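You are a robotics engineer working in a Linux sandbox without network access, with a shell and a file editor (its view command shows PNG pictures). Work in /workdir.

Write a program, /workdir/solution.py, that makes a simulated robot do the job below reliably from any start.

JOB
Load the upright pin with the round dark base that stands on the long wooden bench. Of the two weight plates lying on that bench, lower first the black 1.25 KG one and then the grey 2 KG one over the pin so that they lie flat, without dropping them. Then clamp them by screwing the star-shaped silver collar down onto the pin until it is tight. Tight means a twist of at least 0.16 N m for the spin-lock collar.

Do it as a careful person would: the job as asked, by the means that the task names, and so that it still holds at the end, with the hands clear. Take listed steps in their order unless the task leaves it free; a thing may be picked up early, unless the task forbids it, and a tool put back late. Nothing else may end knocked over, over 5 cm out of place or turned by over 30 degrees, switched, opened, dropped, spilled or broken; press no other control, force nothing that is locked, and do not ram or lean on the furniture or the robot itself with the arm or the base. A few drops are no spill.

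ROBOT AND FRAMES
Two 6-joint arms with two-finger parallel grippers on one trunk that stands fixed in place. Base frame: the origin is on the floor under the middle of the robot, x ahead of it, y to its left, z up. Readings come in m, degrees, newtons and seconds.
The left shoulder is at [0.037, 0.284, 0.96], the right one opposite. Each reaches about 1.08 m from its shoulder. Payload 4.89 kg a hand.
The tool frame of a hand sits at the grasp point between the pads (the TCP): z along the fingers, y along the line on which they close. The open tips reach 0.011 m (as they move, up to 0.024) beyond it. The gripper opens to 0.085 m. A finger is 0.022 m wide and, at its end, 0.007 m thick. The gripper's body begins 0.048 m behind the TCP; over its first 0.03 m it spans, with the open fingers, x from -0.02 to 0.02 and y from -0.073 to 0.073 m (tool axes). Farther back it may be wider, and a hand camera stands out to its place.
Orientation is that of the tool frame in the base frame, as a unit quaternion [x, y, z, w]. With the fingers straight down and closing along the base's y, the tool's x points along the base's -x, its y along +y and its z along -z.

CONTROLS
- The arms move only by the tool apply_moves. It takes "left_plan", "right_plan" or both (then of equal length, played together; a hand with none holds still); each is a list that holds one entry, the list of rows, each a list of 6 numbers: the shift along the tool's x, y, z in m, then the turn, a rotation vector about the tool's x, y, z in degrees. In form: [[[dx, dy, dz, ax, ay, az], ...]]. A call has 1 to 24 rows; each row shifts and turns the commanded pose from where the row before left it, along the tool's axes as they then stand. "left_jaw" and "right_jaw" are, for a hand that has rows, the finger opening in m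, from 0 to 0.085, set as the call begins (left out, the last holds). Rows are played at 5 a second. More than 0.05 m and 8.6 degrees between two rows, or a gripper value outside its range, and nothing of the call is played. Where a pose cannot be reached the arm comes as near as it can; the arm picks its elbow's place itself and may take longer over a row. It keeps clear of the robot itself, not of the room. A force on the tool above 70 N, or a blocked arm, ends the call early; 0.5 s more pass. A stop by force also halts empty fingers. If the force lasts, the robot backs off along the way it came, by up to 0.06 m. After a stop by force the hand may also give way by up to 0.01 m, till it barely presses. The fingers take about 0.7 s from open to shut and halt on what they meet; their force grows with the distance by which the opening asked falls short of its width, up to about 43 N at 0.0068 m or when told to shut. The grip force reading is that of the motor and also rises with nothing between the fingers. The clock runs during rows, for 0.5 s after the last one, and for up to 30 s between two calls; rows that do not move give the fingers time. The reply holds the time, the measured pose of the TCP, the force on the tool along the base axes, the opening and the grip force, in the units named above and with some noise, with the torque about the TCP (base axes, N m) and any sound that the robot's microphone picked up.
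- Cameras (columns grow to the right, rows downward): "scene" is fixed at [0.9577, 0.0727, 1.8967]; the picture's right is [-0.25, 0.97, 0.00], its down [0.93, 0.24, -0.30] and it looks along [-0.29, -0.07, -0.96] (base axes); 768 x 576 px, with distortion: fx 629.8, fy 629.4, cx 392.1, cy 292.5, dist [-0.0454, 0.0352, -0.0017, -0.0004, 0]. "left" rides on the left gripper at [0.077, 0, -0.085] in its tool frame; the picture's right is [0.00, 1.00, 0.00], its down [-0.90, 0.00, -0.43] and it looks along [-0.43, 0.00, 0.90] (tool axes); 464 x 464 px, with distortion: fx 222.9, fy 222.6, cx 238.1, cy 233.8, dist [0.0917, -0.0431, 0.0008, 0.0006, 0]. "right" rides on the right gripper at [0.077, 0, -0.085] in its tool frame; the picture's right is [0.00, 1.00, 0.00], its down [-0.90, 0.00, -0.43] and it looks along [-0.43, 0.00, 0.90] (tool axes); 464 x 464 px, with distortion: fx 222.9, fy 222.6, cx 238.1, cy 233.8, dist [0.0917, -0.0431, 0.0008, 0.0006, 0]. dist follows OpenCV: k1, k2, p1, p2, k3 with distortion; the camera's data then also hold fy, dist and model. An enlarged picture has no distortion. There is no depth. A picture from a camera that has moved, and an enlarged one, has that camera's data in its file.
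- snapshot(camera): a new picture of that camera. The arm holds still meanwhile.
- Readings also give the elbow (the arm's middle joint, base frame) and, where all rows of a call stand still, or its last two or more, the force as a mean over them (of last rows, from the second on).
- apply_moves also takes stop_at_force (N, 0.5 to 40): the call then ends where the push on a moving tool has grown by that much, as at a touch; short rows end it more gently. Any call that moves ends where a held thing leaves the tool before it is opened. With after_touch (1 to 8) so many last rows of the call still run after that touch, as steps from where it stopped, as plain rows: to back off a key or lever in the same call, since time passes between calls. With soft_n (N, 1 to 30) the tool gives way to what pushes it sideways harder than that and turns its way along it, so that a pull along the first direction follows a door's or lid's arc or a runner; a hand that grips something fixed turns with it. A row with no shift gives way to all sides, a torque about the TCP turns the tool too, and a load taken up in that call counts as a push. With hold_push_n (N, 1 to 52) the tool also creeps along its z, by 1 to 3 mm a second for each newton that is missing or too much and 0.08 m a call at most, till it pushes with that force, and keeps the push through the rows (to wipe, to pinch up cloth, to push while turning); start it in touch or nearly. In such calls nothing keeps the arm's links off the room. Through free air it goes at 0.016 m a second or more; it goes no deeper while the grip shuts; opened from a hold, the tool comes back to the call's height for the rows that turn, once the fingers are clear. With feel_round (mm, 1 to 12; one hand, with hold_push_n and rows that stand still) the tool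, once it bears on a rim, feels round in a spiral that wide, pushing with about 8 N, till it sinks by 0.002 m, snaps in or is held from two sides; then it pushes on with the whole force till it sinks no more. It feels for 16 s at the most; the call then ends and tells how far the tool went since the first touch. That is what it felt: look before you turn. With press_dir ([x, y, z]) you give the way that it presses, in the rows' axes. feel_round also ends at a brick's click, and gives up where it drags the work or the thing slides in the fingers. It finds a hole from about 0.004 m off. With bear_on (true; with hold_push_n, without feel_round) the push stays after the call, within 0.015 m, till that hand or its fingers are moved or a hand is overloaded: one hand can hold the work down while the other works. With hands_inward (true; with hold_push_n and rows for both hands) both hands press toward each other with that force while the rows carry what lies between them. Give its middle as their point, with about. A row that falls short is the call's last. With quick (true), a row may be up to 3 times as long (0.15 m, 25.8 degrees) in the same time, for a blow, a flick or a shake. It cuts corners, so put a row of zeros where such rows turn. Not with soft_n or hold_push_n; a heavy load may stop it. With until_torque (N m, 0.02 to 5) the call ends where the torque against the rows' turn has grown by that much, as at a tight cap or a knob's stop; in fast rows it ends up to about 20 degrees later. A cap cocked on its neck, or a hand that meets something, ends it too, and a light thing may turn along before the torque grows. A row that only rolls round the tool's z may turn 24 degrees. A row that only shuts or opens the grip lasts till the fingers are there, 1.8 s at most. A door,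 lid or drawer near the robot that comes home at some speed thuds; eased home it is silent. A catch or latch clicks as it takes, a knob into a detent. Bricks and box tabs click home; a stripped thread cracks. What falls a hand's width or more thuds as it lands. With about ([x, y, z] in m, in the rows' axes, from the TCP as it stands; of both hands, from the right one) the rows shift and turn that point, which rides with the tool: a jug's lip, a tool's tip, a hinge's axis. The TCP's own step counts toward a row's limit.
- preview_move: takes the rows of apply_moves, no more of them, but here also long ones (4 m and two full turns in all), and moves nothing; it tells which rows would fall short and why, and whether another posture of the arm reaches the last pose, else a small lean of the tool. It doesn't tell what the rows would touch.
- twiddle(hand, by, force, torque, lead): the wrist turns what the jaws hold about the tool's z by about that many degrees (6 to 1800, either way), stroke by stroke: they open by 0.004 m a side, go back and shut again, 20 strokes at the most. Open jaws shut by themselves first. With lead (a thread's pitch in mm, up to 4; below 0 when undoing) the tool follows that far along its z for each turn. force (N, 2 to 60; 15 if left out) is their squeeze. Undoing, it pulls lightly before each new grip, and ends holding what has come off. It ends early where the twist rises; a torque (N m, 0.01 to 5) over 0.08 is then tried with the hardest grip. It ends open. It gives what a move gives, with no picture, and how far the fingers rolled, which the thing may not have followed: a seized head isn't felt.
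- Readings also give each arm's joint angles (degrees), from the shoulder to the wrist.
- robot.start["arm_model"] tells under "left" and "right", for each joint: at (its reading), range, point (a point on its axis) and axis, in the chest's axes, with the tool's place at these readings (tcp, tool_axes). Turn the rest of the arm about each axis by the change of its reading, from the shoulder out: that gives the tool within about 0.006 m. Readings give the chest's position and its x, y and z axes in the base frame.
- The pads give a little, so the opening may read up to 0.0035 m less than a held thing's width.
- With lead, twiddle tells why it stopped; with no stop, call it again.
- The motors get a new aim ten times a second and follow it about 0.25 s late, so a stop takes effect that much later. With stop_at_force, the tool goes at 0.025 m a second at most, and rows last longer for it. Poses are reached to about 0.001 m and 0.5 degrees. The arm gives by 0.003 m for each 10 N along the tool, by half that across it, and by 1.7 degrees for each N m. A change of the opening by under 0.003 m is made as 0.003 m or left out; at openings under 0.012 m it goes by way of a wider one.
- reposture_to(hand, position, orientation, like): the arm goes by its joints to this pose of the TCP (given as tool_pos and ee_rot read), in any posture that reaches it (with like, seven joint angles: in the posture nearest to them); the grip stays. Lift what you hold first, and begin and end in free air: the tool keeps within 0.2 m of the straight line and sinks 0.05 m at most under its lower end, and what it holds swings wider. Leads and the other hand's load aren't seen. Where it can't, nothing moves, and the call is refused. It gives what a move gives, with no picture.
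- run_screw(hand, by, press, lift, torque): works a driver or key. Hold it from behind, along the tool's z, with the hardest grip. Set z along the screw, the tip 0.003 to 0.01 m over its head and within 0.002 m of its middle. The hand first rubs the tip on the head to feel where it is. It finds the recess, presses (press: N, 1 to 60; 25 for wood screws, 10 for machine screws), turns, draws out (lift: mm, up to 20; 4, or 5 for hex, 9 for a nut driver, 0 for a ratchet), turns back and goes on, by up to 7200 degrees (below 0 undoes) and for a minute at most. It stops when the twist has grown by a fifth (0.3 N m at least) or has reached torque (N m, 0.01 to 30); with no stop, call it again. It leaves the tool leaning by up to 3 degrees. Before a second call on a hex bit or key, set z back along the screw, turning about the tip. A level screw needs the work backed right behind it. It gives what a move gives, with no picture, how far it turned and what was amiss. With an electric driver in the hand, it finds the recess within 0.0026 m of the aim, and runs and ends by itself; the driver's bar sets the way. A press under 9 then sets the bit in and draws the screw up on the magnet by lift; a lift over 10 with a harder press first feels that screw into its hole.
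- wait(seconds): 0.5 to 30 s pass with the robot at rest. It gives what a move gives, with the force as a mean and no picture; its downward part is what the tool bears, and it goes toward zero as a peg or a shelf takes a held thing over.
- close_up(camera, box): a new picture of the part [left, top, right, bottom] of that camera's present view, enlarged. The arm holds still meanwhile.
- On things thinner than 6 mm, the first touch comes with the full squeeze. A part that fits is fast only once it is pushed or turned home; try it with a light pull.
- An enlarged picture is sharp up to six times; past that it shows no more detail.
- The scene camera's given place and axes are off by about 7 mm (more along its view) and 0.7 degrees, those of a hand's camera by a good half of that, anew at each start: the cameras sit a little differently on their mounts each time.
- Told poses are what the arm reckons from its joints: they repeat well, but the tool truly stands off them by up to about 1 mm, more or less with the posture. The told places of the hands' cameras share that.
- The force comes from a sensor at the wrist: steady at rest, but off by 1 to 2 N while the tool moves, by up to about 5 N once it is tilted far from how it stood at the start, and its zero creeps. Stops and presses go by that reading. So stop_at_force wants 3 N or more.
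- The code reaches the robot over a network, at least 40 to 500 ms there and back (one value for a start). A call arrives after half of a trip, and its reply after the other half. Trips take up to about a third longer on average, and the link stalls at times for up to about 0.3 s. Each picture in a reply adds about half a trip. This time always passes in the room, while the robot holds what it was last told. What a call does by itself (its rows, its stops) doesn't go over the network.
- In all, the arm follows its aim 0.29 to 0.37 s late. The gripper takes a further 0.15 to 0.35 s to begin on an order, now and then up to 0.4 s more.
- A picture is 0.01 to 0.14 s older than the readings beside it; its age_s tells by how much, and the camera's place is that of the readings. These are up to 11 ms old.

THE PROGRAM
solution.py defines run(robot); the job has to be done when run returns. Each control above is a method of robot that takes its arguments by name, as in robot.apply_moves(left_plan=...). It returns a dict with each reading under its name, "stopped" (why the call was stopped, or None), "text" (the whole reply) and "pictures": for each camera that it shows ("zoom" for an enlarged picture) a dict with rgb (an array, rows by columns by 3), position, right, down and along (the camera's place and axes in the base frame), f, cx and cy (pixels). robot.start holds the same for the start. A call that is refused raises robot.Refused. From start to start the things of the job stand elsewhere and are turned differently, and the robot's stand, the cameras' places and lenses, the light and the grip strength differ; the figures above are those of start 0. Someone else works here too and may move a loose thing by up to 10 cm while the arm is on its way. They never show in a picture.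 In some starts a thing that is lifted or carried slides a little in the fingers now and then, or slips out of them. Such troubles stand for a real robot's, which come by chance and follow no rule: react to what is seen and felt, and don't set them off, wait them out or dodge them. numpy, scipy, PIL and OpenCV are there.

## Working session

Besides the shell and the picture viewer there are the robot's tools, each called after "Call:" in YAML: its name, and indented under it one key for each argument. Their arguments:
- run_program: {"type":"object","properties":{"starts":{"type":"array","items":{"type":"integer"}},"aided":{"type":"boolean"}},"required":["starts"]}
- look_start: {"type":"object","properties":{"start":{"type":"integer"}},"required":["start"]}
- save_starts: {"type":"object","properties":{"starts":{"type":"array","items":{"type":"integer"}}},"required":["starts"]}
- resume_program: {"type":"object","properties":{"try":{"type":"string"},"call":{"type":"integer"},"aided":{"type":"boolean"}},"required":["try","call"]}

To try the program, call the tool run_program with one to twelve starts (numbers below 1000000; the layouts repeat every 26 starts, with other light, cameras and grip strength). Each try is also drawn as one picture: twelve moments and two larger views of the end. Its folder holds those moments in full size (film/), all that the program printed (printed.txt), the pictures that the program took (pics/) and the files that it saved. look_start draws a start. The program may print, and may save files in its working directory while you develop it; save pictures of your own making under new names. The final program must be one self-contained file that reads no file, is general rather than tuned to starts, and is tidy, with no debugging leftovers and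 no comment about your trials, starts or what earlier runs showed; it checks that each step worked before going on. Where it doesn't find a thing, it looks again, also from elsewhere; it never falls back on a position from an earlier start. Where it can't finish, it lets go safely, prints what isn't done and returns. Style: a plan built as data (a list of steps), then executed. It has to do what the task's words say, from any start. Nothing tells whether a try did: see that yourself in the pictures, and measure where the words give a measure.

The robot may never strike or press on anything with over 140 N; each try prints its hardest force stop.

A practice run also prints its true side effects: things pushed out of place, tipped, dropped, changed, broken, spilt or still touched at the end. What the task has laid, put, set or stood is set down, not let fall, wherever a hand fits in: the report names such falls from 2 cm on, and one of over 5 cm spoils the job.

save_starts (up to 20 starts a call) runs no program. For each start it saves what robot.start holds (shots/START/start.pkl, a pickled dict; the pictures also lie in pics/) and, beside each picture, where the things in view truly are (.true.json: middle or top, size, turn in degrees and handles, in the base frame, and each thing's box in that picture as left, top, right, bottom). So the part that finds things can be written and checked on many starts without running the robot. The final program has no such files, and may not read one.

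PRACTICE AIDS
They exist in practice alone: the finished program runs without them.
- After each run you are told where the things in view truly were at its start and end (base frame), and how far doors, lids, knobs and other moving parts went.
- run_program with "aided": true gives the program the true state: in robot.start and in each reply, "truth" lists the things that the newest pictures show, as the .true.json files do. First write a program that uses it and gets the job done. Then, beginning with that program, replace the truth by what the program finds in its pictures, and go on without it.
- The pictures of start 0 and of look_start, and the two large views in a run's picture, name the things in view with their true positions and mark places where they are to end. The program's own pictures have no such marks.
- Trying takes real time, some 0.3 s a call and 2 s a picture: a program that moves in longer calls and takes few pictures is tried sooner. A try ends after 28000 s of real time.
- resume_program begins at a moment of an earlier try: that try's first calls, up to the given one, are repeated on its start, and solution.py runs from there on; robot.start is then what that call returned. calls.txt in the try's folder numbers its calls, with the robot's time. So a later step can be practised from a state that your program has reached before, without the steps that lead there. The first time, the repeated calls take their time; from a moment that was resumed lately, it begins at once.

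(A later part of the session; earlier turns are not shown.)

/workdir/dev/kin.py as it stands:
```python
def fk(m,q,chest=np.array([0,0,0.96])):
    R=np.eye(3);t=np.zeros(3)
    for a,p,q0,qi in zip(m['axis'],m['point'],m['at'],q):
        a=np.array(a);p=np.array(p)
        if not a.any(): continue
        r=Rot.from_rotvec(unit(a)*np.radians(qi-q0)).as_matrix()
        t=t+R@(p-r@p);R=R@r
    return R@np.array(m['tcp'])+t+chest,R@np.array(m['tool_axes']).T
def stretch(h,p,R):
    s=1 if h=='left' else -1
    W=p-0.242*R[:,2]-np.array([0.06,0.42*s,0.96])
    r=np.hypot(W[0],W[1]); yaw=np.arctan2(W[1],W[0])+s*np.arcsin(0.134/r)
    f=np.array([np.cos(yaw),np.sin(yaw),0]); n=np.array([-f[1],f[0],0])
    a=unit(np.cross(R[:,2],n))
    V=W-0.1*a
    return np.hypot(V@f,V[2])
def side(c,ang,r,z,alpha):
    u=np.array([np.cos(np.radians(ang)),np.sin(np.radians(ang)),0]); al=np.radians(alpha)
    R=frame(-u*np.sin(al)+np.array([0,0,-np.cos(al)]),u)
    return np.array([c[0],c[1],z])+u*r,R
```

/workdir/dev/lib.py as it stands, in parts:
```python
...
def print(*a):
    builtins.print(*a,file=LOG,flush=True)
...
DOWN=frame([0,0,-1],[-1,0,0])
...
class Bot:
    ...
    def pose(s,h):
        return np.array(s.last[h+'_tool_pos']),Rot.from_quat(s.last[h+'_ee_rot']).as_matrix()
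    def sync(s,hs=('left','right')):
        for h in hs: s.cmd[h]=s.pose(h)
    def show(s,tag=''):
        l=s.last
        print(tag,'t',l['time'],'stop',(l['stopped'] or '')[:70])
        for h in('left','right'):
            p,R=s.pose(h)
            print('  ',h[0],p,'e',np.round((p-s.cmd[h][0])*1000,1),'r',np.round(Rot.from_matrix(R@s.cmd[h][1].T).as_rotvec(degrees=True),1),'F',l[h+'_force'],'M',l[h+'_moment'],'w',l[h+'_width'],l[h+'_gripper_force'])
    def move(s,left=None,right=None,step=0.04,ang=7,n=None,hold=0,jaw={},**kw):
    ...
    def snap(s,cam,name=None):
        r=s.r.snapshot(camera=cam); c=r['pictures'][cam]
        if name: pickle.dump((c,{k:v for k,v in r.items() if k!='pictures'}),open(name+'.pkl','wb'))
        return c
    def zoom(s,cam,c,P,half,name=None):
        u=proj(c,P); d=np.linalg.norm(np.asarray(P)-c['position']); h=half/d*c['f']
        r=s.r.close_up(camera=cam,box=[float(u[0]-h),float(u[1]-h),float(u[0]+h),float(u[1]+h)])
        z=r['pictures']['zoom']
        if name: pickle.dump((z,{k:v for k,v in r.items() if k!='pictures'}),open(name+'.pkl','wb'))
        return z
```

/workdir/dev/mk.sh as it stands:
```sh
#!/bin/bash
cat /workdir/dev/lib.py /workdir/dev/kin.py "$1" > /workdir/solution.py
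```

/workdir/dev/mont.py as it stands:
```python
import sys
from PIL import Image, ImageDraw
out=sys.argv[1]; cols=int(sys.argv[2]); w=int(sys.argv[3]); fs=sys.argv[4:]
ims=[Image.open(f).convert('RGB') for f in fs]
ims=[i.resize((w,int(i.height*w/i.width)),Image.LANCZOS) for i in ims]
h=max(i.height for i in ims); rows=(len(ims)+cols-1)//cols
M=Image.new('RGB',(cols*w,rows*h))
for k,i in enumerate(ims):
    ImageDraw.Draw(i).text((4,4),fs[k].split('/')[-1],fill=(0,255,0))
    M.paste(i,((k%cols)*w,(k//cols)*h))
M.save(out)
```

```bash
cd /workdir; d=$(ls -d runs/* | tail -1); echo $d; cat $d/log.txt | cut -c1-150; ls $d/pics | grep -v json | tr '\n' ' '
```

```text
runs/006_start0
start t 32.4 stop 
   l [0.8124 0.3447 0.8044] e [0. 0. 0.] r [0. 0. 0.] F [0.5, 0.4, 0.2] M [-0.06, 0.05, -0.03] w 0.0605 0.1
   r [0.7073 0.1953 0.8044] e [0. 0. 0.] r [0. 0. 0.] F [-0.1, -0.6, 0.8] M [0.03, 0.0, -0.01] w 0.0605 0.0
sq t 33.9 stop 
   l [0.8114 0.3439 0.8045] e [1.3 2.5 0.1] r [ 0.  -0.1 -0.1] F [4.2, 5.0, -0.5] M [0.08, 0.06, -0.1] w 0.0605 0.3
   r [0.7092 0.1977 0.8047] e [-0.4 -0.9  0.3] r [-0.2  0.  -0. ] F [-2.3, -2.5, 1.3] M [0.0, -0.02, -0.03] w 0.0605 0.4
sq t 35.4 stop 
   l [0.8112 0.3438 0.8045] e [2.  3.6 0.1] r [ 0.4 -0.5 -0. ] F [5.3, 8.1, -1.8] M [0.13, 0.08, 0.16] w 0.0605 1.1
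   r [0.7094 0.1977 0.8047] e [-1.1 -2.1  0.3] r [-0.3  0.3  0.1] F [-7.2, -8.9, 2.4] M [-0.06, 0.0, 0.02] w 0.0605 1.5
sq t 37.0 stop 
   l [0.8114 0.3437 0.8046] e [3.  4.7 0.2] r [ 0.5 -0.7 -0.2] F [7.8, 10.5, -3.4] M [0.19, 0.04, 0.08] w 0.0605 1.1
   r [0.7097 0.1979 0.8046] e [-1.6 -3.1  0.2] r [-0.5  0.5  0.1] F [-9.7, -13.0, 2.8] M [-0.09, 0.05, 0.05] w 0.0607 2.3
sq t 38.5 stop 
   l [0.8111 0.3437 0.8046] e [3.6 6.  0.2] r [ 0.7 -0.9 -0.1] F [12.2, 11.8, -4.9] M [0.21, 0.01, 0.16] w 0.0607 1.9
   r [0.7097 0.198  0.8046] e [-2.5 -4.3  0.2] r [-0.5  0.5  0.1] F [-10.9, -13.4, 3.1] M [-0.15, 0.03, 0.07] w 0.0607 2.6
sq t 40.1 stop 
   l [0.8111 0.3437 0.8046] e [4.4 7.2 0.2] r [ 0.9 -1.   0.1] F [14.2, 16.2, -5.5] M [0.37, -0.09, 0.14] w 0.0607 1.6
   r [0.7099 0.198  0.8047] e [-3.1 -5.5  0.3] r [-0.8  0.7  0.3] F [-16.3, -19.1, 4.9] M [-0.19, 0.13, 0.18] w 0.0612 3.9
sq t 41.6 stop 
   l [0.8109 0.344  0.8047] e [5.1 8.7 0.3] r [ 1.  -1.2  0. ] F [16.1, 19.5, -6.7] M [0.38, -0.16, 0.16] w 0.0607 2.5
   r [0.7101 0.1982 0.8046] e [-3.8 -6.5  0.2] r [-0.9  0.8  0.3] F [-16.9, -21.7, 5.2] M [-0.24, 0.15, 0.23] w 0.0612 3.7
sq t 43.8 stop 
   l [0.811  0.3442 0.805 ] e [ 6.1 10.1  0.6] r [ 1.2 -1.2  0. ] F [19.7, 22.8, -6.7] M [0.51, -0.11, 0.18] w 0.0607 2.8
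   r [0.7104 0.1987 0.8048] e [-4.4 -7.2  0.4] r [-1.   0.9  0.3] F [-19.5, -24.8, 6.0] M [-0.3, 0.03, 0.31] w 0.0612 18.0
sq t 45.4 stop 
   l [0.811  0.3444 0.8048] e [ 6.9 11.6  0.4] r [ 1.4 -1.2  0.1] F [21.8, 26.3, -7.0] M [0.46, -0.16, 0.02] w 0.0607 2.2
   r [0.7104 0.199  0.8048] e [-5.2 -8.2  0.4] r [-1.1  1.1  0.3] F [-24.8, -29.0, 7.9] M [-0.43, -0.01, 0.43] w 0.0612 16.2
up t 47.3 stop 
   l [0.811  0.3444 0.8072] e [ 6.9 11.6  0.8] r [ 1.3 -1.2  0.2] F [20.5, 25.3, -6.5] M [0.4, -0.3, 0.13] w 0.0612 2.9
   r [0.7103 0.199  0.8048] e [-5.3 -8.2 -1.6] r [-1.3  1.2  0.2] F [-22.2, -27.0, 4.2] M [-0.28, 0.25, 0.33] w 0.0607 20.3
   TRUTH [([0.761, 0.272, 0.791], -103.0, 1)]
up t 50.6 stop stopped in row 4 (right hand): the held thing left the tool; the comma
   l [0.8106 0.3452 0.8103] e [0. 0. 0.] r [0. 0. 0.] F [0.6, 0.5, 0.1] M [-0.07, 0.08, -0.03] w 0.0605 0.0
   r [0.711  0.1981 0.805 ] e [0. 0. 0.] r [0. 0. 0.] F [-0.8, -1.9, 1.5] M [-0.07, -0.08, -0.08] w 0.0601 0.3
   TRUTH [([0.762, 0.271, 0.79], -105.0, 0)]
036_left.png 037_right.png 039_scene.png 041_scene.png 042_left.png 043_right.png 
```

```bash
cd /workdir; cat > dev/e5.py <<'EOF'
def ext(w): return 0.024-0.0572*(1-np.sqrt(1-((w/2-0.006)/0.0572)**2))
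def tr(b):
    r=b.r.snapshot(camera='scene')
    t=[t for t in r['truth'] if t['name'] in('weight plate',) and t['centre'][1]>-0.1]
    return (t[0]['centre'],t[0]['yaw'],t[0]['tilt']) if t else None
def trial(b,w,al,F,ang=55,R0=0.08):
    c=np.array(tr(b)[0][:2]); print('=== w',w,'al',al,'F',F,c)
    a=np.radians(al); r=np.sqrt(R0**2-(w/2)**2)+0.011*np.cos(a)+ext(w)*np.sin(a)
    z=0.78+0.003+0.011*np.sin(a)+ext(w)*np.cos(a)
    u=np.array([np.cos(np.radians(ang)),np.sin(np.radians(ang)),0]); t=np.array([-u[1],u[0],0]); Z=np.array([0,0,1.])
    def both(c,r,z): return dict(left=side(c,ang,r,z,al),right=side(c,ang+180,r,z,al))
    b.move(**both(c,r+0.012,0.84),step=0.01)
    b.move(**both(c,r+0.012,0.84),jaw={'left':w,'right':w},hold=5)
    b.move(**both(c,r+0.012,z),step=0.01)
    b.move(**both(c,r+0.001,z),step=0.004)
    def st(tag):
        pl,pr=b.pose('left')[0],b.pose('right')[0]; fl=np.array(b.last['left_force']);fr=np.array(b.last['right_force'])
        print(tag,'gap %.1f zl %.1f zr %.1f'%((pl-pr)@u*1e3,(pl[2]-z)*1e3,(pr[2]-z)*1e3),'F %.0f fz %.1f %.1f Mz %.2f %.2f'%((fl-fr)@u/2,fl[2],fr[2],b.last['left_moment'][2],b.last['right_moment'][2]),'w',b.last['left_width'],b.last['right_width'],b.last['left_gripper_force'],b.last['right_gripper_force'],'mid',(pl+pr)[:2]/2,tr(b),(b.last['stopped'] or '')[:60])
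    def step(zt,Ft):
        pl,pr=b.pose('left')[0],b.pose('right')[0]; f=(np.array(b.last['left_force'])-b.last['right_force'])@u/2
        d=np.clip((Ft-f)/3500,-0.004,0.004)
        m=np.array([*c,0])-(pl+pr)/2; m[2]=0; y=-(pl-pr)@t/2
        b.move(left=(b.cmd['left'][0]-u*d+Z*(zt-pl[2])+0.7*(m+y*t),None),right=(b.cmd['right'][0]+u*d+Z*(zt-pr[2])+0.7*(m-y*t),None),n=3,hold=2)
    for i in range(5): step(z,F)
    st('sq')
    for dz in (0.002,0.003,0.004,0.006,0.01,0.01,0.02,0.02):
        step(z+dz,F); st('up')
        if b.last['stopped']: break
    else:
        b.snap('left');b.snap('right')
        b.last=b.r.wait(seconds=10); st('wait')
        for dz in (0.01,0.005): step(z+dz,F)
        for Ft in (30,22,16,12,9,6,3):
            step(z+0.005,Ft); st('weak')
            if b.last['stopped']: break
    b.move(**both(c,r+0.012,z+0.003),step=0.004)
    b.sync()
def run(robot):
    b=Bot(robot)
    b.move(left=side([0.76,0.27],55,0.11,0.82,15),right=side([0.76,0.27],235,0.11,0.82,15),step=0.005)
    trial(b,0.085,15,40)
    trial(b,0.06,15,40)
    trial(b,0.085,5,40)
EOF
dev/mk.sh dev/e5.py
```

```text
(no output)
```

Call:
resume_program:
  try: "runs/005_start0"
  call: 19
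  aided: true

```text
start 0: the program ran to its end; ended at 179 s after 111 calls; force stops 0; side effects: none; picture: runs/007_start0/film.png
truly, at the start (base frame, m): weight plate middle [0.796, 0.407, 0.79], turned -103.0 degrees; loading pin middle [0.803, 0.082, 0.819], turned -83.0 degrees; weight plate middle [0.735, -0.397, 0.79], turned 164.0 degrees
truly, at the end (base frame, m): weight plate middle [0.759, 0.272, 0.79], turned -104.0 degrees; loading pin middle [0.803, 0.082, 0.819], turned -83.0 degrees; weight plate middle [0.735, -0.397, 0.79], turned 164.0 degrees; cream keyboard alt key middle [0.926, 0.363, 0.806], slid to -0.0 (shut 0.0, open 0.004); cream keyboard sys key middle [0.926, 0.387, 0.806], slid to -0.0 (shut 0.0, open 0.004); cream keyboard space key middle [0.926, 0.292, 0.806], slid to -0.0 (shut 0.0, open 0.004); cream keyboard control key middle [0.926, 0.41, 0.806], slid to -0.0 (shut 0.0, open 0.004); cream keyboard x key middle [0.945, 0.351, 0.806], slid to -0.0 (shut 0.0, open 0.004); cream keyboard c key middle [0.945, 0.332, 0.806], slid to -0.0 (shut 0.0, open 0.004); cream keyboard z key middle [0.945, 0.37, 0.806], slid to -0.0 (shut 0.0, open 0.004); cream keyboard v key middle [0.945, 0.313, 0.806], slid to -0.0 (shut 0.0, open 0.004); cream keyboard shift key middle [0.945, 0.401, 0.806], slid to -0.0 (shut 0.0, open 0.004); cream keyboard b key middle [0.945, 0.294, 0.806], slid to -0.0 (shut 0.0, open 0.004); cream keyboard n key middle [0.945, 0.275, 0.806], slid to -0.0 (shut 0.0, open 0.004); cream keyboard d key middle [0.964, 0.342, 0.806], slid to -0.0 (shut 0.0, open 0.004); cream keyboard s key middle [0.964, 0.361, 0.806], slid to -0.0 (shut 0.0, open 0.004)
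truly, parts that move: cream keyboard alt key slides from 0 (shut) to 4 (open) mm: -0 at the start, -0 to -0 on the way, -0 at the end; cream keyboard sys key slides from 0 (shut) to 4 (open) mm: -0 at the start, -0 to -0 on the way, -0 at the end; cream keyboard space key slides from 0 (shut) to 4 (open) mm: -0 at the start, -0 to -0 on the way, -0 at the end; cream keyboard control key slides from 0 (shut) to 4 (open) mm: -0 at the start, -0 to -0 on the way, -0 at the end; cream keyboard x key slides from 0 (shut) to 4 (open) mm: -0 at the start, -0 to -0 on the way, -0 at the end; cream keyboard c key slides from 0 (shut) to 4 (open) mm: -0 at the start, -0 to -0 on the way, -0 at the end; cream keyboard z key slides from 0 (shut) to 4 (open) mm: -0 at the start, -0 to -0 on the way, -0 at the end; cream keyboard v key slides from 0 (shut) to 4 (open) mm: -0 at the start, -0 to -0 on the way, -0 at the end
```

```bash
cd /workdir; d=$(ls -d runs/* | tail -1); echo $d; cat $d/log.txt | cut -c1-220; ls $d/pics | grep -v "json\|scene" | tr '\n' ' '
```

```text
runs/007_start0
=== w 0.085 al 15 F 40 [0.76  0.271]
sq gap 159.3 zl 0.8 zr 0.4 F 38 fz -3.0 10.1 Mz 0.11 0.21 w 0.0856 0.0856 0.8 0.4 mid [0.7604 0.2719] ([0.76, 0.272, 0.79], -102.0, 0) 
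up gap 159.3 zl 0.8 zr 0.4 F 39 fz -4.7 8.6 Mz 0.10 0.23 w 0.0856 0.0856 0.6 1.7 mid [0.7604 0.2719] ([0.76, 0.272, 0.79], -102.0, 0) 
up gap 159.2 zl 1.8 zr 0.6 F 41 fz -7.2 4.0 Mz 0.04 0.17 w 0.0856 0.0856 0.5 0.8 mid [0.7594 0.2709] ([0.759, 0.271, 0.79], -102.0, 0) 
up gap 159.0 zl 4.0 zr 0.8 F 39 fz -6.7 -0.3 Mz -0.04 0.06 w 0.0856 0.0856 0.3 0.8 mid [0.7594 0.2706] ([0.76, 0.271, 0.792], -103.0, 1) 
up gap 158.9 zl 6.8 zr 2.9 F 39 fz -5.4 -6.5 Mz -0.03 0.05 w 0.0856 0.0856 0.5 1.3 mid [0.7597 0.2709] ([0.76, 0.271, 0.794], -103.0, 2) 
up gap 159.2 zl 9.3 zr 10.5 F 40 fz -6.7 -5.5 Mz -0.02 0.08 w 0.0856 0.0856 0.6 1.1 mid [0.76  0.271] ([0.76, 0.271, 0.799], -103.0, 1) 
up gap 159.2 zl 9.7 zr 10.7 F 40 fz -6.9 -5.1 Mz -0.02 0.10 w 0.0856 0.0856 0.7 1.3 mid [0.7601 0.2711] ([0.76, 0.271, 0.799], -102.0, 0) 
up gap 158.9 zl 20.4 zr 19.1 F 40 fz -6.4 -5.6 Mz -0.01 0.09 w 0.0856 0.0856 0.6 1.2 mid [0.7597 0.2711] ([0.76, 0.271, 0.809], -102.0, 0) 
up gap 159.0 zl 20.5 zr 19.6 F 40 fz -6.5 -6.4 Mz -0.02 0.10 w 0.0856 0.0856 0.5 0.7 mid [0.7597 0.271 ] ([0.76, 0.271, 0.809], -102.0, 0) 
wait gap 158.9 zl 20.3 zr 19.6 F 40 fz -6.5 -5.4 Mz -0.03 0.09 w 0.0856 0.0856 1.1 1.2 mid [0.7597 0.2711] ([0.76, 0.271, 0.809], -102.0, 0) 
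weak gap 158.9 zl 4.5 zr 5.8 F 31 fz -5.8 -5.3 Mz -0.06 -0.01 w 0.0856 0.0856 0.9 1.1 mid [0.7597 0.2697] ([0.76, 0.27, 0.794], -103.0, 1) 
weak gap 159.1 zl 4.0 zr 5.6 F 23 fz -6.1 -5.4 Mz -0.07 -0.08 w 0.0856 0.0856 0.4 1.2 mid [0.7594 0.2702] ([0.759, 0.27, 0.794], -103.0, 1) 
weak gap 159.4 zl 5.0 zr 5.4 F 17 fz -5.7 -5.6 Mz -0.05 -0.10 w 0.0856 0.0856 1.0 0.8 mid [0.7598 0.2706] ([0.76, 0.271, 0.794], -103.0, 0) 
weak gap 159.5 zl 4.7 zr 5.3 F 13 fz -6.3 -5.2 Mz 0.02 -0.01 w 0.0856 0.0856 1.0 0.9 mid [0.7596 0.2712] ([0.76, 0.271, 0.794], -103.0, 0) 
weak gap 159.7 zl 4.7 zr 6.2 F 9 fz -5.4 -4.4 Mz 0.01 0.04 w 0.0851 0.0851 0.6 0.2 mid [0.7599 0.2701] ([0.76, 0.27, 0.79], -103.0, 0) 
weak gap 159.6 zl 6.2 zr 6.5 F 7 fz -3.7 -2.3 Mz -0.01 -0.01 w 0.0851 0.0856 0.5 0.6 mid [0.7601 0.2706] ([0.76, 0.271, 0.79], -103.0, 0) 
weak gap 159.7 zl 6.1 zr 6.6 F 4 fz 0.5 0.0 Mz 0.00 -0.05 w 0.0851 0.0856 0.3 0.3 mid [0.76  0.271] ([0.76, 0.271, 0.79], -103.0, 0) 
=== w 0.06 al 15 F 40 [0.76  0.271]
sq gap 177.3 zl 0.7 zr -0.9 F 40 fz -4.8 8.6 Mz -0.13 0.45 w 0.0612 0.0592 3.3 16.2 mid [0.7601 0.2708] ([0.76, 0.272, 0.79], -103.0, 0) 
up gap 177.8 zl 1.0 zr -0.8 F 2 fz 0.0 1.5 Mz -0.04 0.03 w 0.0605 0.0568 0.5 1.2 mid [0.7599 0.2707] ([0.759, 0.272, 0.79], -104.0, 0) stopped in row 1 (right hand): the held thing left the tool;
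=== w 0.085 al 5 F 40 [0.759 0.272]
sq gap 157.1 zl 0.1 zr -0.6 F 38 fz -5.8 2.4 Mz -0.14 0.09 w 0.0856 0.0856 0.2 1.9 mid [0.7596 0.2726] ([0.76, 0.272, 0.79], -104.0, 0) 
up gap 156.9 zl 1.1 zr -0.6 F 40 fz -6.8 -0.3 Mz -0.11 0.13 w 0.0856 0.0856 0.2 2.5 mid [0.759 0.272] ([0.759, 0.272, 0.791], -104.0, 0) 
up gap 156.7 zl 3.1 zr -0.2 F 38 fz -6.0 -6.3 Mz -0.21 0.02 w 0.0856 0.0856 0.4 2.3 mid [0.7586 0.2718] ([0.759, 0.272, 0.792], -104.0, 1) 
up gap 156.8 zl 3.9 zr 4.3 F 39 fz -6.1 -6.6 Mz -0.30 -0.03 w 0.0856 0.0856 0.1 2.1 mid [0.7593 0.2717] ([0.759, 0.272, 0.794], -104.0, 0) 
up gap 156.6 zl 5.8 zr 6.0 F 40 fz -6.8 -5.9 Mz -0.29 -0.01 w 0.0856 0.0856 0.4 1.9 mid [0.7591 0.2717] ([0.759, 0.272, 0.796], -104.0, 0) 
up gap 156.6 zl 10.2 zr 10.3 F 40 fz -6.6 -6.4 Mz -0.27 -0.01 w 0.0856 0.0856 0.1 2.2 mid [0.759  0.2717] ([0.759, 0.272, 0.8], -104.0, 0) 
up gap 156.7 zl 10.1 zr 10.3 F 40 fz -6.7 -5.9 Mz -0.33 -0.04 w 0.0856 0.0856 0.4 2.2 mid [0.7589 0.2721] ([0.759, 0.272, 0.8], -104.0, 0) 
up gap 156.6 zl 20.2 zr 19.5 F 41 fz -7.1 -6.2 Mz -0.37 -0.08 w 0.0856 0.0856 0.4 1.4 mid [0.7592 0.2725] ([0.759, 0.272, 0.81], -104.0, 0) 
up gap 156.6 zl 20.4 zr 19.9 F 40 fz -6.4 -6.6 Mz -0.33 -0.05 w 0.0856 0.0856 0.7 2.2 mid [0.7592 0.2721] ([0.759, 0.272, 0.81], -104.0, 0) 
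wait gap 156.7 zl 20.4 zr 19.9 F 40 fz -6.9 -6.2 Mz -0.34 -0.04 w 0.0856 0.0856 0.7 1.9 mid [0.7593 0.272 ] ([0.759, 0.272, 0.81], -104.0, 0) 
weak gap 156.8 zl 3.2 zr 6.0 F 30 fz -6.3 -5.3 Mz -0.37 -0.15 w 0.0856 0.0856 0.4 2.2 mid [0.7584 0.2716] ([0.759, 0.272, 0.795], -104.0, 1) 
weak gap 156.7 zl 5.4 zr 5.4 F 23 fz -6.6 -5.7 Mz -0.32 -0.16 w 0.0856 0.0856 0.7 2.5 mid [0.7591 0.2715] ([0.759, 0.271, 0.796], -104.0, 0) 
weak gap 157.2 zl 3.7 zr 5.1 F 18 fz -6.3 -5.6 Mz -0.36 -0.21 w 0.0856 0.0856 0.3 1.7 mid [0.7586 0.2709] ([0.759, 0.271, 0.795], -104.0, 1) 
weak gap 157.3 zl 4.3 zr 5.5 F 12 fz -6.4 -5.9 Mz -0.36 -0.27 w 0.0856 0.0856 0.4 2.1 mid [0.7587 0.2718] ([0.759, 0.272, 0.795], -105.0, 1) 
weak gap 157.5 zl 5.5 zr 5.1 F 10 fz -6.5 -5.9 Mz -0.24 -0.21 w 0.0851 0.0851 0.1 2.0 mid [0.7587 0.2718] ([0.759, 0.272, 0.795], -104.0, 0) 
weak gap 157.3 zl 6.1 zr 6.8 F 6 fz -2.7 -4.3 Mz -0.21 -0.21 w 0.0851 0.0851 0.2 1.4 mid [0.759 0.272] ([0.759, 0.272, 0.79], -104.0, 0) 
weak gap 157.3 zl 6.1 zr 6.8 F 6 fz -2.2 -1.9 Mz -0.23 -0.24 w 0.0851 0.0851 0.1 0.7 mid [0.759 0.272] ([0.759, 0.272, 0.79], -104.0, 0) 
056_left.png 057_right.png 124_left.png 125_right.png 
```

```bash
cd /workdir; P=runs/007_start0/pics; python3 dev/mont.py v/a.png 4 400 $P/056_left.png $P/057_right.png $P/124_left.png $P/125_right.png
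```

```text
(no output)
```

View /workdir/v/a.png

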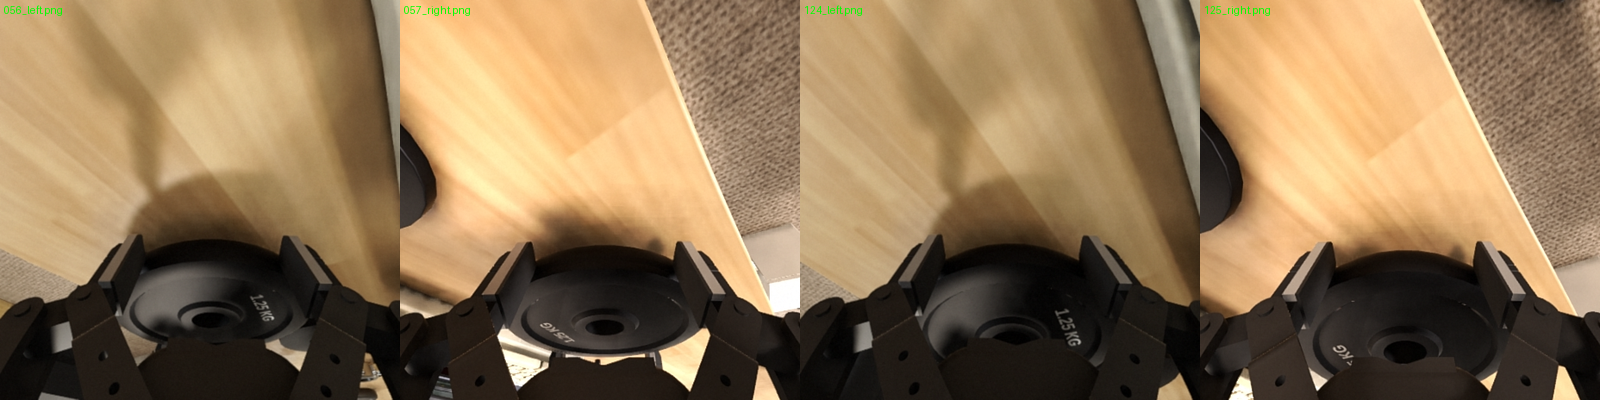

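```bash
cd /workdir; cat > dev/e6.py <<'EOF'
def ext(w): return 0.024-0.0572*(1-np.sqrt(1-((w/2-0.006)/0.0572)**2))
def tr(b):
    r=b.r.snapshot(camera='scene')
    return [(t['name'][:4],t['centre'],t['yaw'],t['tilt']) for t in r['truth'] if t['name'] in('weight plate','loading pin','spin-lock collar')]
def wall(b,h,c,to):
    s=1 if h=='left' else -1
    off=np.array([0,0.046*s,0])
    b.move(**{h:(np.array([*c,0.90])+off,DOWN)},jaw={h:0.085})
    b.move(**{h:(np.array([*c,0.83])+off,DOWN)},step=0.02)
    b.move(**{h:(np.array([*c,0.80])+off,DOWN)},step=0.005,stop_at_force=6)
    b.move(**{h:b.cmd[h]},jaw={h:0.0},hold=4); b.show('shut')
    b.move(**{h:(np.array([*c,0.812])+off,DOWN)},step=0.004,hold=3); b.show('lift')
    b.move(**{h:(np.array([*to,0.812])+off,DOWN)},step=0.015,hold=3); print(tr(b))
    b.move(**{h:(np.array([*to,0.797])+off,DOWN)},step=0.003,hold=3); b.show('down')
    b.move(**{h:b.cmd[h]},jaw={h:0.085},hold=4)
    b.move(**{h:(np.array([*to,0.92])+off,DOWN)},step=0.02); print(tr(b))
def two(b,c,R0,ang,pin,seat,w=0.085,al=15,F=45):
    c=np.array(c)
    a=np.radians(al); r=np.sqrt(R0**2-(w/2)**2)+0.011*np.cos(a)+ext(w)*np.sin(a)
    z=0.78+0.003+0.011*np.sin(a)+ext(w)*np.cos(a)
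    u=np.array([np.cos(np.radians(ang)),np.sin(np.radians(ang)),0]); t=np.array([-u[1],u[0],0]); Z=np.array([0,0,1.])
    def both(c,r,z): return dict(left=side(c,ang,r,z,al),right=side(c,ang+180,r,z,al))
    b.move(**both(c,r+0.02,0.92),jaw={'left':w,'right':w})
    b.move(**both(c,r+0.012,0.83),step=0.02)
    b.move(**both(c,r+0.012,z),step=0.01)
    b.move(**both(c,r+0.001,z),step=0.004)
    def st(tag):
        pl,pr=b.pose('left')[0],b.pose('right')[0]; fl=np.array(b.last['left_force']);fr=np.array(b.last['right_force'])
        print(tag,'gap %.1f zl %.1f zr %.1f'%((pl-pr)@u*1e3,(pl[2]-z)*1e3,(pr[2]-z)*1e3),'F %.0f fz %.1f %.1f'%((fl-fr)@u/2,fl[2],fr[2]),'Fxy',(fl+fr)[:2],'mid',(pl+pr)[:2]/2,(b.last['stopped'] or '')[:60])
    def step(c,zt,Ft,n=3):
        pl,pr=b.pose('left')[0],b.pose('right')[0]; f=(np.array(b.last['left_force'])-b.last['right_force'])@u/2
        d=np.clip((Ft-f)/3500,-0.004,0.004)
        m=np.array([*c,0])-(pl+pr)/2; m[2]=0; y=-(pl-pr)@t/2
        b.move(left=(b.cmd['left'][0]-u*d+Z*(zt-pl[2])+(m+0.7*y*t),None),right=(b.cmd['right'][0]+u*d+Z*(zt-pr[2])+(m-0.7*y*t),None),n=n,hold=2)
    for i in range(5): step(c,z,F)
    st('sq')
    for dz in (0.004,0.005,0.006,0.01,0.045,0.085):
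        step(c,z+dz,F,n=4); st('up')
    for k in np.linspace(0,1,6)[1:]:
        step(c+(pin-c)*k,z+0.085,F,n=5); st('go')
    step(pin,z+0.085,F); st('over'); print(tr(b)); b.snap('left','hl%d'%ang);b.snap('right','hr%d'%ang)
    for dz in (0.08,0.076,0.073,0.07,0.06,0.045,seat+0.004,seat,seat-0.002):
        step(pin,z+dz,F); st('dn')
    print(tr(b))
    b.move(**both(pin,r+0.01,z+seat+0.001),step=0.003); st('rel')
    b.move(**both(pin,r+0.04,0.95),step=0.02); print(tr(b))
def run(robot):
    b=Bot(robot); pin=np.array([0.803,0.082])
    b.move(left=side([0.76,0.27],55,0.11,0.82,15),right=side([0.76,0.27],235,0.11,0.82,15),step=0.005)
    two(b,[0.76,0.271],0.08,55,pin,0.01)
    b.move(left=([0.6,0.3,0.95],DOWN),right=([0.7,-0.2,0.95],DOWN))
    wall(b,'right',[0.735,-0.397],[0.735,-0.26])
    two(b,[0.735,-0.26],0.078,125,pin,0.03)
    b.move(left=([0.6,0.35,0.95],DOWN),right=([0.82,-0.12,0.95],DOWN))
    co=np.array([0.82,-0.12])
    b.move(right=([*co,0.85],DOWN))
    c=b.snap('right','co_a'); b.zoom('right',c,[*co,0.8],0.05,'co_az')
    b.move(right=([*co,0.801],DOWN),step=0.01)
    b.move(right=b.cmd['right'],jaw={'right':0},hold=5); b.show('grip')
    b.move(right=([*co,0.90],DOWN),step=0.015); print(tr(b))
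    c=b.snap('right','co_b'); b.zoom('right',c,[*co,0.9],0.05,'co_bz')
    b.move(right=([*pin,0.90],DOWN),step=0.02); b.show('over')
    c=b.snap('right','co_c'); b.zoom('right',c,[*pin,0.88],0.05,'co_cz')
    b.move(right=([*pin,0.86],DOWN),step=0.002,stop_at_force=4); b.show('touch'); print(tr(b))
EOF
dev/mk.sh dev/e6.py
```

```text
(no output)
```

Call:
resume_program:
  try: "runs/005_start0"
  call: 19
  aided: true

```text
start 0: the program ran to its end; ended at 204 s after 102 calls; force stops 1, the hardest at 70 N; side effects: load pin/cap is still touched; picture: runs/008_start0/film.png
truly, at the start (base frame, m): weight plate middle [0.796, 0.407, 0.79], turned -103.0 degrees; loading pin middle [0.803, 0.082, 0.819], turned -83.0 degrees; weight plate middle [0.735, -0.397, 0.79], turned 164.0 degrees
truly, at the end (base frame, m): weight plate middle [0.803, 0.081, 0.8], turned -103.0 degrees; loading pin middle [0.803, 0.082, 0.819], turned -83.0 degrees; weight plate middle [0.802, 0.082, 0.82], turned 164.0 degrees; spin-lock collar middle [0.807, 0.082, 0.869], turned -90.0 degrees; thumb screw middle [0.92, 0.1, 0.786], turned 30.0 degrees; cream keyboard second control key middle [0.926, 0.149, 0.806], slid to -0.0 (shut 0.0, open 0.004); cream keyboard menu key middle [0.926, 0.173, 0.806], slid to -0.0 (shut 0.0, open 0.004); cream keyboard second shift key middle [0.945, 0.163, 0.806], slid to -0.0 (shut 0.0, open 0.004); cream keyboard fn key middle [0.926, 0.197, 0.806], slid to -0.0 (shut 0.0, open 0.004); orange keycap middle [0.964, 0.159, 0.806], turned -90.0 degrees; cream keyboard query key middle [0.945, 0.199, 0.806], slid to -0.0 (shut 0.0, open 0.004); cream keyboard second alt key middle [0.926, 0.22, 0.806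], slid to -0.0 (shut 0.0, open 0.004); cream keyboard slash key middle [0.983, 0.152, 0.806], slid to -0.0 (shut 0.0, open 0.004); cream keyboard quote key middle [0.964, 0.19, 0.806], slid to -0.0 (shut 0.0, open 0.004); cream keyboard dot key middle [0.945, 0.218, 0.806], slid to -0.0 (shut 0.0, open 0.004); cream keyboard right bracket key middle [0.983, 0.175, 0.806], slid to -0.0 (shut 0.0, open 0.004)
truly, parts that move: cream keyboard alt key slides from 0 (shut) to 4 (open) mm: -0 at the start, -0 to -0 on the way, -0 at the end; cream keyboard sys key slides from 0 (shut) to 4 (open) mm: -0 at the start, -0 to -0 on the way, -0 at the end; cream keyboard space key slides from 0 (shut) to 4 (open) mm: -0 at the start, -0 to -0 on the way, -0 at the end; cream keyboard control key slides from 0 (shut) to 4 (open) mm: -0 at the start, -0 to -0 on the way, -0 at the end; cream keyboard x key slides from 0 (shut) to 4 (open) mm: -0 at the start, -0 to -0 on the way, -0 at the end; cream keyboard c key slides from 0 (shut) to 4 (open) mm: -0 at the start, -0 to -0 on the way, -0 at the end; cream keyboard z key slides from 0 (shut) to 4 (open) mm: -0 at the start, -0 to -0 on the way, -0 at the end; cream keyboard v key slides from 0 (shut) to 4 (open) mm: -0 at the start, -0 to -0 on the way, -0 at the end
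```

```bash
cd /workdir; d=$(ls -d runs/* | tail -1); echo $d; cat $d/log.txt | cut -c1-200; ls $d/pics | grep -v "json\|scene" | tr '\n' ' '; tail -3 $d/calls.txt
```

```text
runs/008_start0
sq gap 159.0 zl 0.8 zr 0.8 F 44 fz -1.5 12.7 Fxy [-5.1 -3.9] mid [0.7602 0.2717] 
up gap 159.0 zl 0.9 zr 0.9 F 44 fz -7.2 7.8 Fxy [1.8 1.1] mid [0.7602 0.2717] 
up gap 159.1 zl 5.6 zr 1.2 F 44 fz -6.2 1.9 Fxy [-0.3  0.7] mid [0.76   0.2707] 
up gap 159.0 zl 5.9 zr 1.4 F 44 fz -5.6 -4.7 Fxy [ 0.  -0.1] mid [0.7596 0.2706] 
up gap 159.2 zl 9.7 zr 9.3 F 44 fz -6.5 -6.3 Fxy [-0.3 -0.2] mid [0.7601 0.2709] 
up gap 158.9 zl 44.1 zr 46.4 F 45 fz -6.4 -5.3 Fxy [ 0.2 -0.7] mid [0.76   0.2716] 
up gap 159.0 zl 85.6 zr 85.0 F 48 fz -6.7 -5.8 Fxy [-0.4  0.2] mid [0.76  0.271] 
go gap 159.1 zl 84.4 zr 85.5 F 44 fz -6.6 -5.3 Fxy [ 0.2 -0.1] mid [0.7684 0.2331] 
go gap 158.9 zl 84.7 zr 84.3 F 44 fz -6.5 -4.9 Fxy [-0.1  0. ] mid [0.777  0.1951] 
go gap 158.9 zl 84.9 zr 85.4 F 43 fz -6.4 -5.4 Fxy [0.  0.3] mid [0.7862 0.1577] 
go gap 158.8 zl 85.1 zr 86.4 F 45 fz -6.7 -5.1 Fxy [0.1 0.8] mid [0.7943 0.1198] 
go gap 159.1 zl 84.4 zr 85.2 F 43 fz -6.5 -5.1 Fxy [0.2 0.6] mid [0.8029 0.0818] 
over gap 159.1 zl 85.4 zr 84.8 F 45 fz -6.7 -5.4 Fxy [0.1 0.7] mid [0.8034 0.0821] 
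[('weig', [0.804, 0.082, 0.874], -103.0, 0), ('load', [0.803, 0.082, 0.819], -83.0, 0), ('weig', [0.735, -0.397, 0.79], 164.0, 0)]
dn gap 158.8 zl 80.5 zr 80.0 F 45 fz -5.9 -5.4 Fxy [ 0.  -0.5] mid [0.803 0.082] 
dn gap 158.7 zl 75.4 zr 75.7 F 45 fz -6.2 -5.5 Fxy [ 0.1 -0.4] mid [0.8031 0.0822] 
dn gap 158.9 zl 73.1 zr 73.0 F 45 fz -5.6 -5.4 Fxy [-0.1 -0.2] mid [0.8027 0.0818] 
dn gap 159.1 zl 70.1 zr 69.9 F 45 fz -6.2 -4.9 Fxy [ 0.2 -0.3] mid [0.803  0.0824] 
dn gap 158.8 zl 59.9 zr 59.9 F 46 fz -6.4 -4.8 Fxy [-0.5  0.1] mid [0.8031 0.0822] 
dn gap 158.7 zl 44.5 zr 45.0 F 44 fz -5.7 -5.0 Fxy [-0.2  0.2] mid [0.8034 0.0818] 
dn gap 159.0 zl 14.5 zr 13.6 F 45 fz -6.1 -4.9 Fxy [-0.2  0.1] mid [0.8025 0.0813] 
dn gap 158.9 zl 11.0 zr 10.9 F 44 fz -3.0 -4.5 Fxy [-1.3  0.9] mid [0.8029 0.0821] 
dn gap 159.0 zl 10.8 zr 10.9 F 46 fz 0.2 1.0 Fxy [-5.1 -0.3] mid [0.8037 0.0819] 
[('weig', [0.804, 0.082, 0.8], -103.0, 0), ('load', [0.803, 0.082, 0.819], -83.0, 0), ('weig', [0.735, -0.397, 0.79], 164.0, 0)]
rel gap 183.3 zl 10.7 zr 11.8 F -0 fz -0.2 0.5 Fxy [-0.2  0.3] mid [0.803  0.0812] 
[('weig', [0.803, 0.081, 0.8], -103.0, 0), ('load', [0.803, 0.082, 0.819], -83.0, 0), ('weig', [0.735, -0.397, 0.79], 164.0, 0)]
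shut t 107.3 stop 
   l [0.5994 0.3018 0.9485] e [-0.6  1.8 -1.5] r [-0.1 -0.2 -0.3] F [-0.3, -0.4, -0.3] M [0.06, -0.06, -0.02] w 0.0851 0.0
   r [ 0.7344 -0.442   0.8035] e [-0.6  1.   3.5] r [0.1 0.1 0. ] F [-0.7, 3.7, 4.5] M [0.86, -0.19, 0.08] w 0.0671 42.9
lift t 109.5 stop 
   l [0.6002 0.3012 0.9481] e [ 0.2  1.2 -1.9] r [ 0.  -0.2 -0.3] F [-0.3, -0.3, 0.1] M [0.05, -0.07, -0.01] w 0.0851 0.1
   r [ 0.7343 -0.4441  0.807 ] e [-0.7 -1.1 -5. ] r [-1.4  0.2  0. ] F [-0.1, 0.9, -19.3] M [-0.99, -0.02, -0.01] w 0.0671 42.2
[('weig', [0.803, 0.081, 0.8], -103.0, 0), ('load', [0.803, 0.082, 0.819], -83.0, 0), ('weig', [0.735, -0.263, 0.8], 164.0, 1), ('spin', [0.82, -0.12, 0.791], -90.0, 0)]
down t 115.6 stop 
   l [0.5999 0.3014 0.9483] e [-0.1  1.4 -1.7] r [ 0.  -0.2 -0.3] F [-0.2, 0.3, 0.2] M [-0.04, -0.04, -0.01] w 0.0851 0.1
   r [ 0.7351 -0.3072  0.8031] e [ 0.1 -1.2  6.1] r [0.5 0.  0.1] F [-1.5, 0.6, -5.6] M [-1.46, -0.12, -0.05] w 0.0671 42.8
[('weig', [0.803, 0.081, 0.8], -103.0, 0), ('load', [0.803, 0.082, 0.819], -83.0, 0), ('weig', [0.735, -0.263, 0.79], 164.0, 0), ('spin', [0.82, -0.12, 0.791], -90.0, 0)]
sq gap 154.3 zl 0.1 zr 1.8 F 45 fz 7.9 5.8 Fxy [ 2.3 -6.7] mid [ 0.7354 -0.2606] 
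up gap 154.5 zl 0.3 zr 1.5 F 43 fz 0.8 2.9 Fxy [ 1.2 -6.7] mid [ 0.7349 -0.2595] 
up gap 154.4 zl 0.4 zr 1.5 F 45 fz -6.1 -5.4 Fxy [ 1.1 -2. ] mid [ 0.7347 -0.259 ] 
up gap 154.2 zl 3.0 zr 4.2 F 45 fz -10.8 -9.4 Fxy [0.  0.8] mid [ 0.7343 -0.2596] 
up gap 154.5 zl 10.1 zr 10.2 F 45 fz -10.5 -9.5 Fxy [0.5 0.9] mid [ 0.7346 -0.2596] 
up gap 154.2 zl 46.0 zr 44.0 F 45 fz -10.2 -10.9 Fxy [0.2 1. ] mid [ 0.7352 -0.2604] 
up gap 154.4 zl 86.0 zr 85.3 F 46 fz -10.0 -10.0 Fxy [-0.3  0.9] mid [ 0.7351 -0.2601] 
go gap 154.2 zl 84.4 zr 84.4 F 44 fz -10.2 -9.3 Fxy [0.3 0.5] mid [ 0.7489 -0.1913] 
go gap 154.1 zl 86.3 zr 84.2 F 44 fz -9.5 -9.5 Fxy [0.6 0.3] mid [ 0.7627 -0.1227] 
go gap 154.3 zl 84.6 zr 84.5 F 43 fz -10.3 -9.7 Fxy [0.8 0.5] mid [ 0.776  -0.0557] 
go gap 154.1 zl 85.5 zr 83.0 F 43 fz -9.3 -9.8 Fxy [0.  0.6] mid [0.7898 0.0142] 
go gap 154.5 zl 85.6 zr 85.5 F 44 fz -10.8 -9.6 Fxy [1.  0.6] mid [0.8028 0.0808] 
over gap 154.4 zl 85.0 zr 84.7 F 44 fz -10.2 -10.2 Fxy [0.6 0.7] mid [0.8032 0.0818] 
[('weig', [0.803, 0.081, 0.8], -103.0, 0), ('load', [0.803, 0.082, 0.819], -83.0, 0), ('weig', [0.803, 0.081, 0.874], 164.0, 1), ('spin', [0.82, -0.12, 0.791], -90.0, 0)]
dn gap 154.4 zl 80.3 zr 79.8 F 45 fz -9.9 -9.8 Fxy [0.  0.7] mid [0.8034 0.0821] 
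dn gap 154.4 zl 75.8 zr 76.0 F 46 fz -9.8 -9.8 Fxy [0.1 1. ] mid [0.8026 0.082 ] 
dn gap 153.9 zl 72.8 zr 73.4 F 45 fz -9.9 -9.4 Fxy [0.1 0.3] mid [0.8034 0.0819] 
dn gap 154.3 zl 69.7 zr 69.9 F 45 fz -10.2 -9.5 Fxy [0.4 0.6] mid [0.8028 0.0822] 
dn gap 154.4 zl 60.5 zr 60.5 F 43 fz -10.5 -9.1 Fxy [-0.1  1.3] mid [0.8029 0.082 ] 
dn gap 154.2 zl 44.4 zr 45.3 F 45 fz -10.1 -9.6 Fxy [0.1 0.9] mid [0.8034 0.0819] 
dn gap 154.5 zl 34.6 zr 33.6 F 45 fz -10.3 -9.7 Fxy [0.6 1. ] mid [0.8025 0.0818] 
dn gap 154.2 zl 30.7 zr 31.9 F 45 fz -9.5 -5.6 Fxy [0.3 0.5] mid [0.8033 0.0821] 
dn gap 154.3 zl 30.6 zr 31.9 F 45 fz -4.5 -0.6 Fxy [0.1 1.3] mid [0.8033 0.0822] 
[('weig', [0.803, 0.081, 0.8], -103.0, 0), ('load', [0.803, 0.082, 0.819], -83.0, 0), ('weig', [0.803, 0.082, 0.82], 164.0, 0), ('spin', [0.82, -0.12, 0.791], -90.0, 0)]
rel gap 179.3 zl 31.7 zr 32.3 F -0 fz -0.8 0.3 Fxy [0.6 1. ] mid [0.8019 0.082 ] 
[('weig', [0.803, 0.081, 0.8], -103.0, 0), ('load', [0.803, 0.082, 0.819], -83.0, 0), ('weig', [0.802, 0.082, 0.82], 164.0, 0), ('spin', [0.82, -0.12, 0.791], -90.0, 0)]
grip t 194.2 stop 
   l [0.6094 0.3377 0.8794] e [  9.4 -12.3 -70.6] r [-0.3 -0.5 -0.3] F [-0.3, -0.1, -0.1] M [0.02, -0.05, -0.02] w 0.0851 0.0
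   r [ 0.8202 -0.1195  0.8003] e [ 0.2  0.5 -0.7] r [ 0.2 -0.2 -0.1] F [-0.6, 1.0, -0.2] M [-0.16, -0.07, -0.01] w 0.0616 41.9
[('weig', [0.803, 0.081, 0.8], -103.0, 0), ('load', [0.803, 0.082, 0.819], -83.0, 0), ('weig', [0.802, 0.082, 0.82], 164.0, 0), ('spin', [0.823, -0.12, 0.89], -90.0, 0)]
over t 199.9 stop 
   l [0.6095 0.3377 0.8793] e [  9.5 -12.3 -70.7] r [-0.3 -0.5 -0.3] F [-0.4, 0.1, -0.1] M [0.0, -0.06, -0.01] w 0.0851 0.1
   r [0.8029 0.0824 0.8987] e [-0.1  0.4 -1.3] r [ 0.1 -0.2 -0.1] F [0.1, 0.5, -0.8] M [-0.07, 0.0, -0.01] w 0.0616 42.2
touch t 203.7 stop stopped in row 14 (right hand): the force on the tool changed by as mu
   l [0.6094 0.3377 0.8794] e [  9.4 -12.3 -70.6] r [-0.3 -0.5 -0.3] F [0.0, 0.0, -0.3] M [0.0, 0.0, 0.0] w 0.0851 0.0
   r [0.8031 0.0822 0.8781] e [0. 0. 0.] r [0. 0. 0.] F [-0.5, 0.7, 0.6] M [-0.1, -0.09, -0.01] w 0.0616 41.8
[('weig', [0.803, 0.081, 0.8], -103.0, 0), ('load', [0.803, 0.082, 0.819], -83.0, 0), ('weig', [0.802, 0.082, 0.82], 164.0, 0), ('spin', [0.807, 0.082, 0.869], -90.0, 0)]
056_left.png 057_right.png 117_left.png 118_right.png 135_right.png 136_zoom.png 142_right.png 143_zoom.png 145_right.png 146_zoom.png 119 200.2 s close_up
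120 203.7 s apply_moves
121 203.8 s snapshot
```

```bash
cd /workdir; P=runs/008_start0/pics; python3 dev/mont.py v/a.png 3 460 $P/056_left.png $P/118_right.png $P/135_right.png $P/136_zoom.png $P/143_zoom.png $P/146_zoom.png; awk '{printf "%s:%.1f ", $1, $2-p; p=$2}' runs/008_start0/calls.txt | cut -c300-; tail -5 runs/008_start0/printed.txt
```

```text
45:1.8 46:1.8 47:1.8 48:1.7 49:1.8 50:1.7 51:1.8 52:1.7 53:1.8 54:0.1 55:3.0 56:2.4 57:0.1 58:4.4 59:2.1 60:1.6 61:2.0 62:2.1 63:2.2 64:3.3 65:0.1 66:2.7 67:3.0 68:2.1 69:0.2 70:4.4 71:1.7 72:1.6 73:1.3 74:1.8 75:1.7 76:1.8 77:1.7 78:1.8 79:1.9 80:2.0 81:1.9 82:2.0 83:1.9 84:2.0 85:2.1 86:2.2 87:2.1 88:2.2 89:2.2 90:1.7 91:0.1 92:0.2 93:0.2 94:1.8 95:1.7 96:1.8 97:1.7 98:1.8 99:1.7 100:1.8 101:1.7 102:1.8 103:0.1 104:3.3 105:1.3 106:0.1 107:4.5 108:1.4 109:0.2 110:0.2 111:1.4 112:2.5 113:2.2 114:0.1 115:0.2 116:0.2 117:3.0 118:0.1 119:0.2 120:3.5 121:0.1 
```

View /workdir/v/a.png

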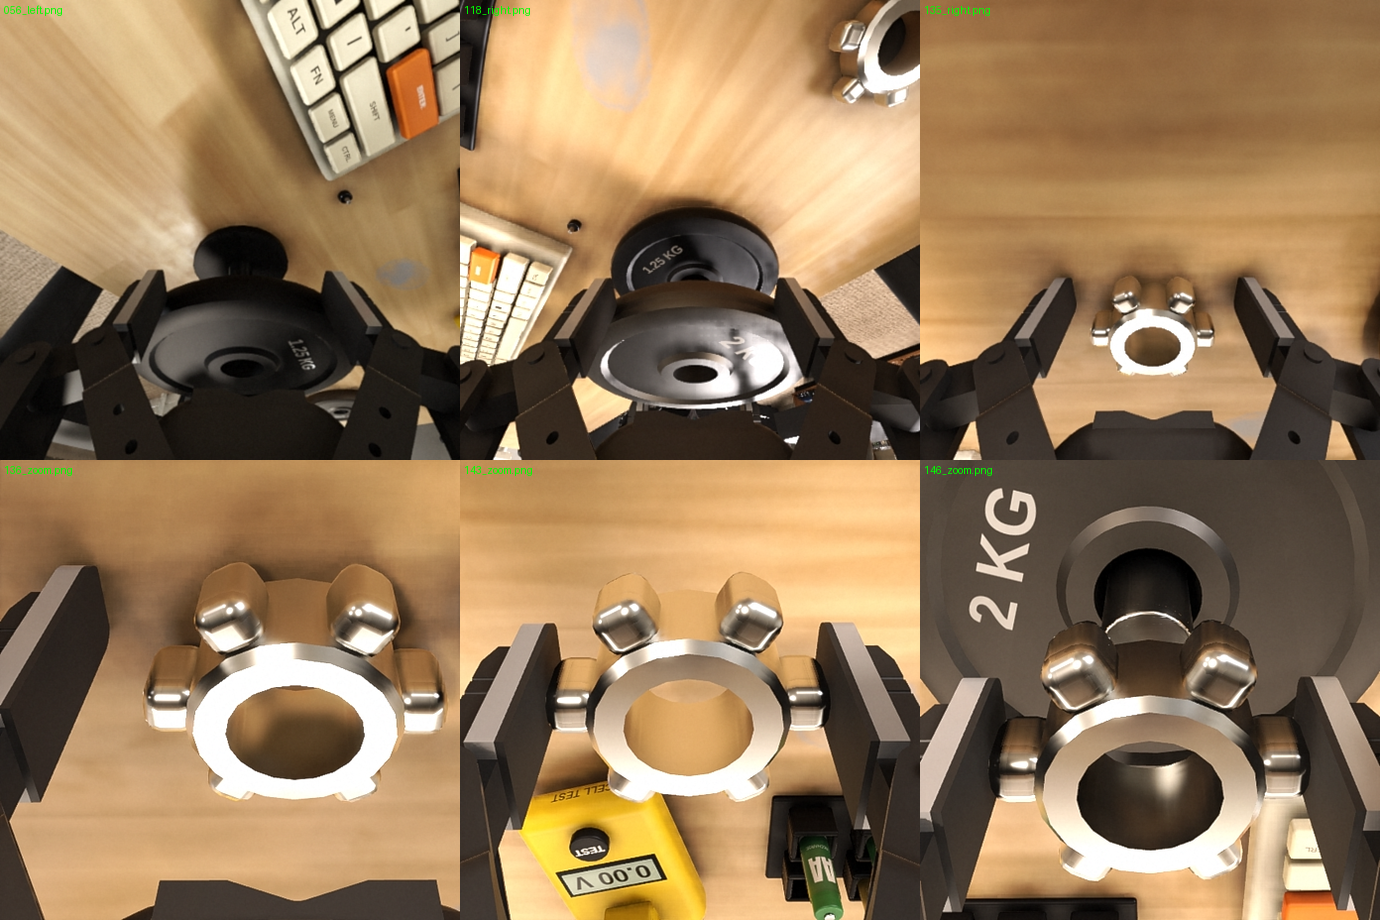

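```bash
cd /workdir; cat > dev/e7.py <<'EOF'
def run(robot):
    print(robot.start['stopped']); print(robot.start['text'])
    robot.snapshot(camera='scene')
EOF
dev/mk.sh dev/e7.py
```

```text
(no output)
```

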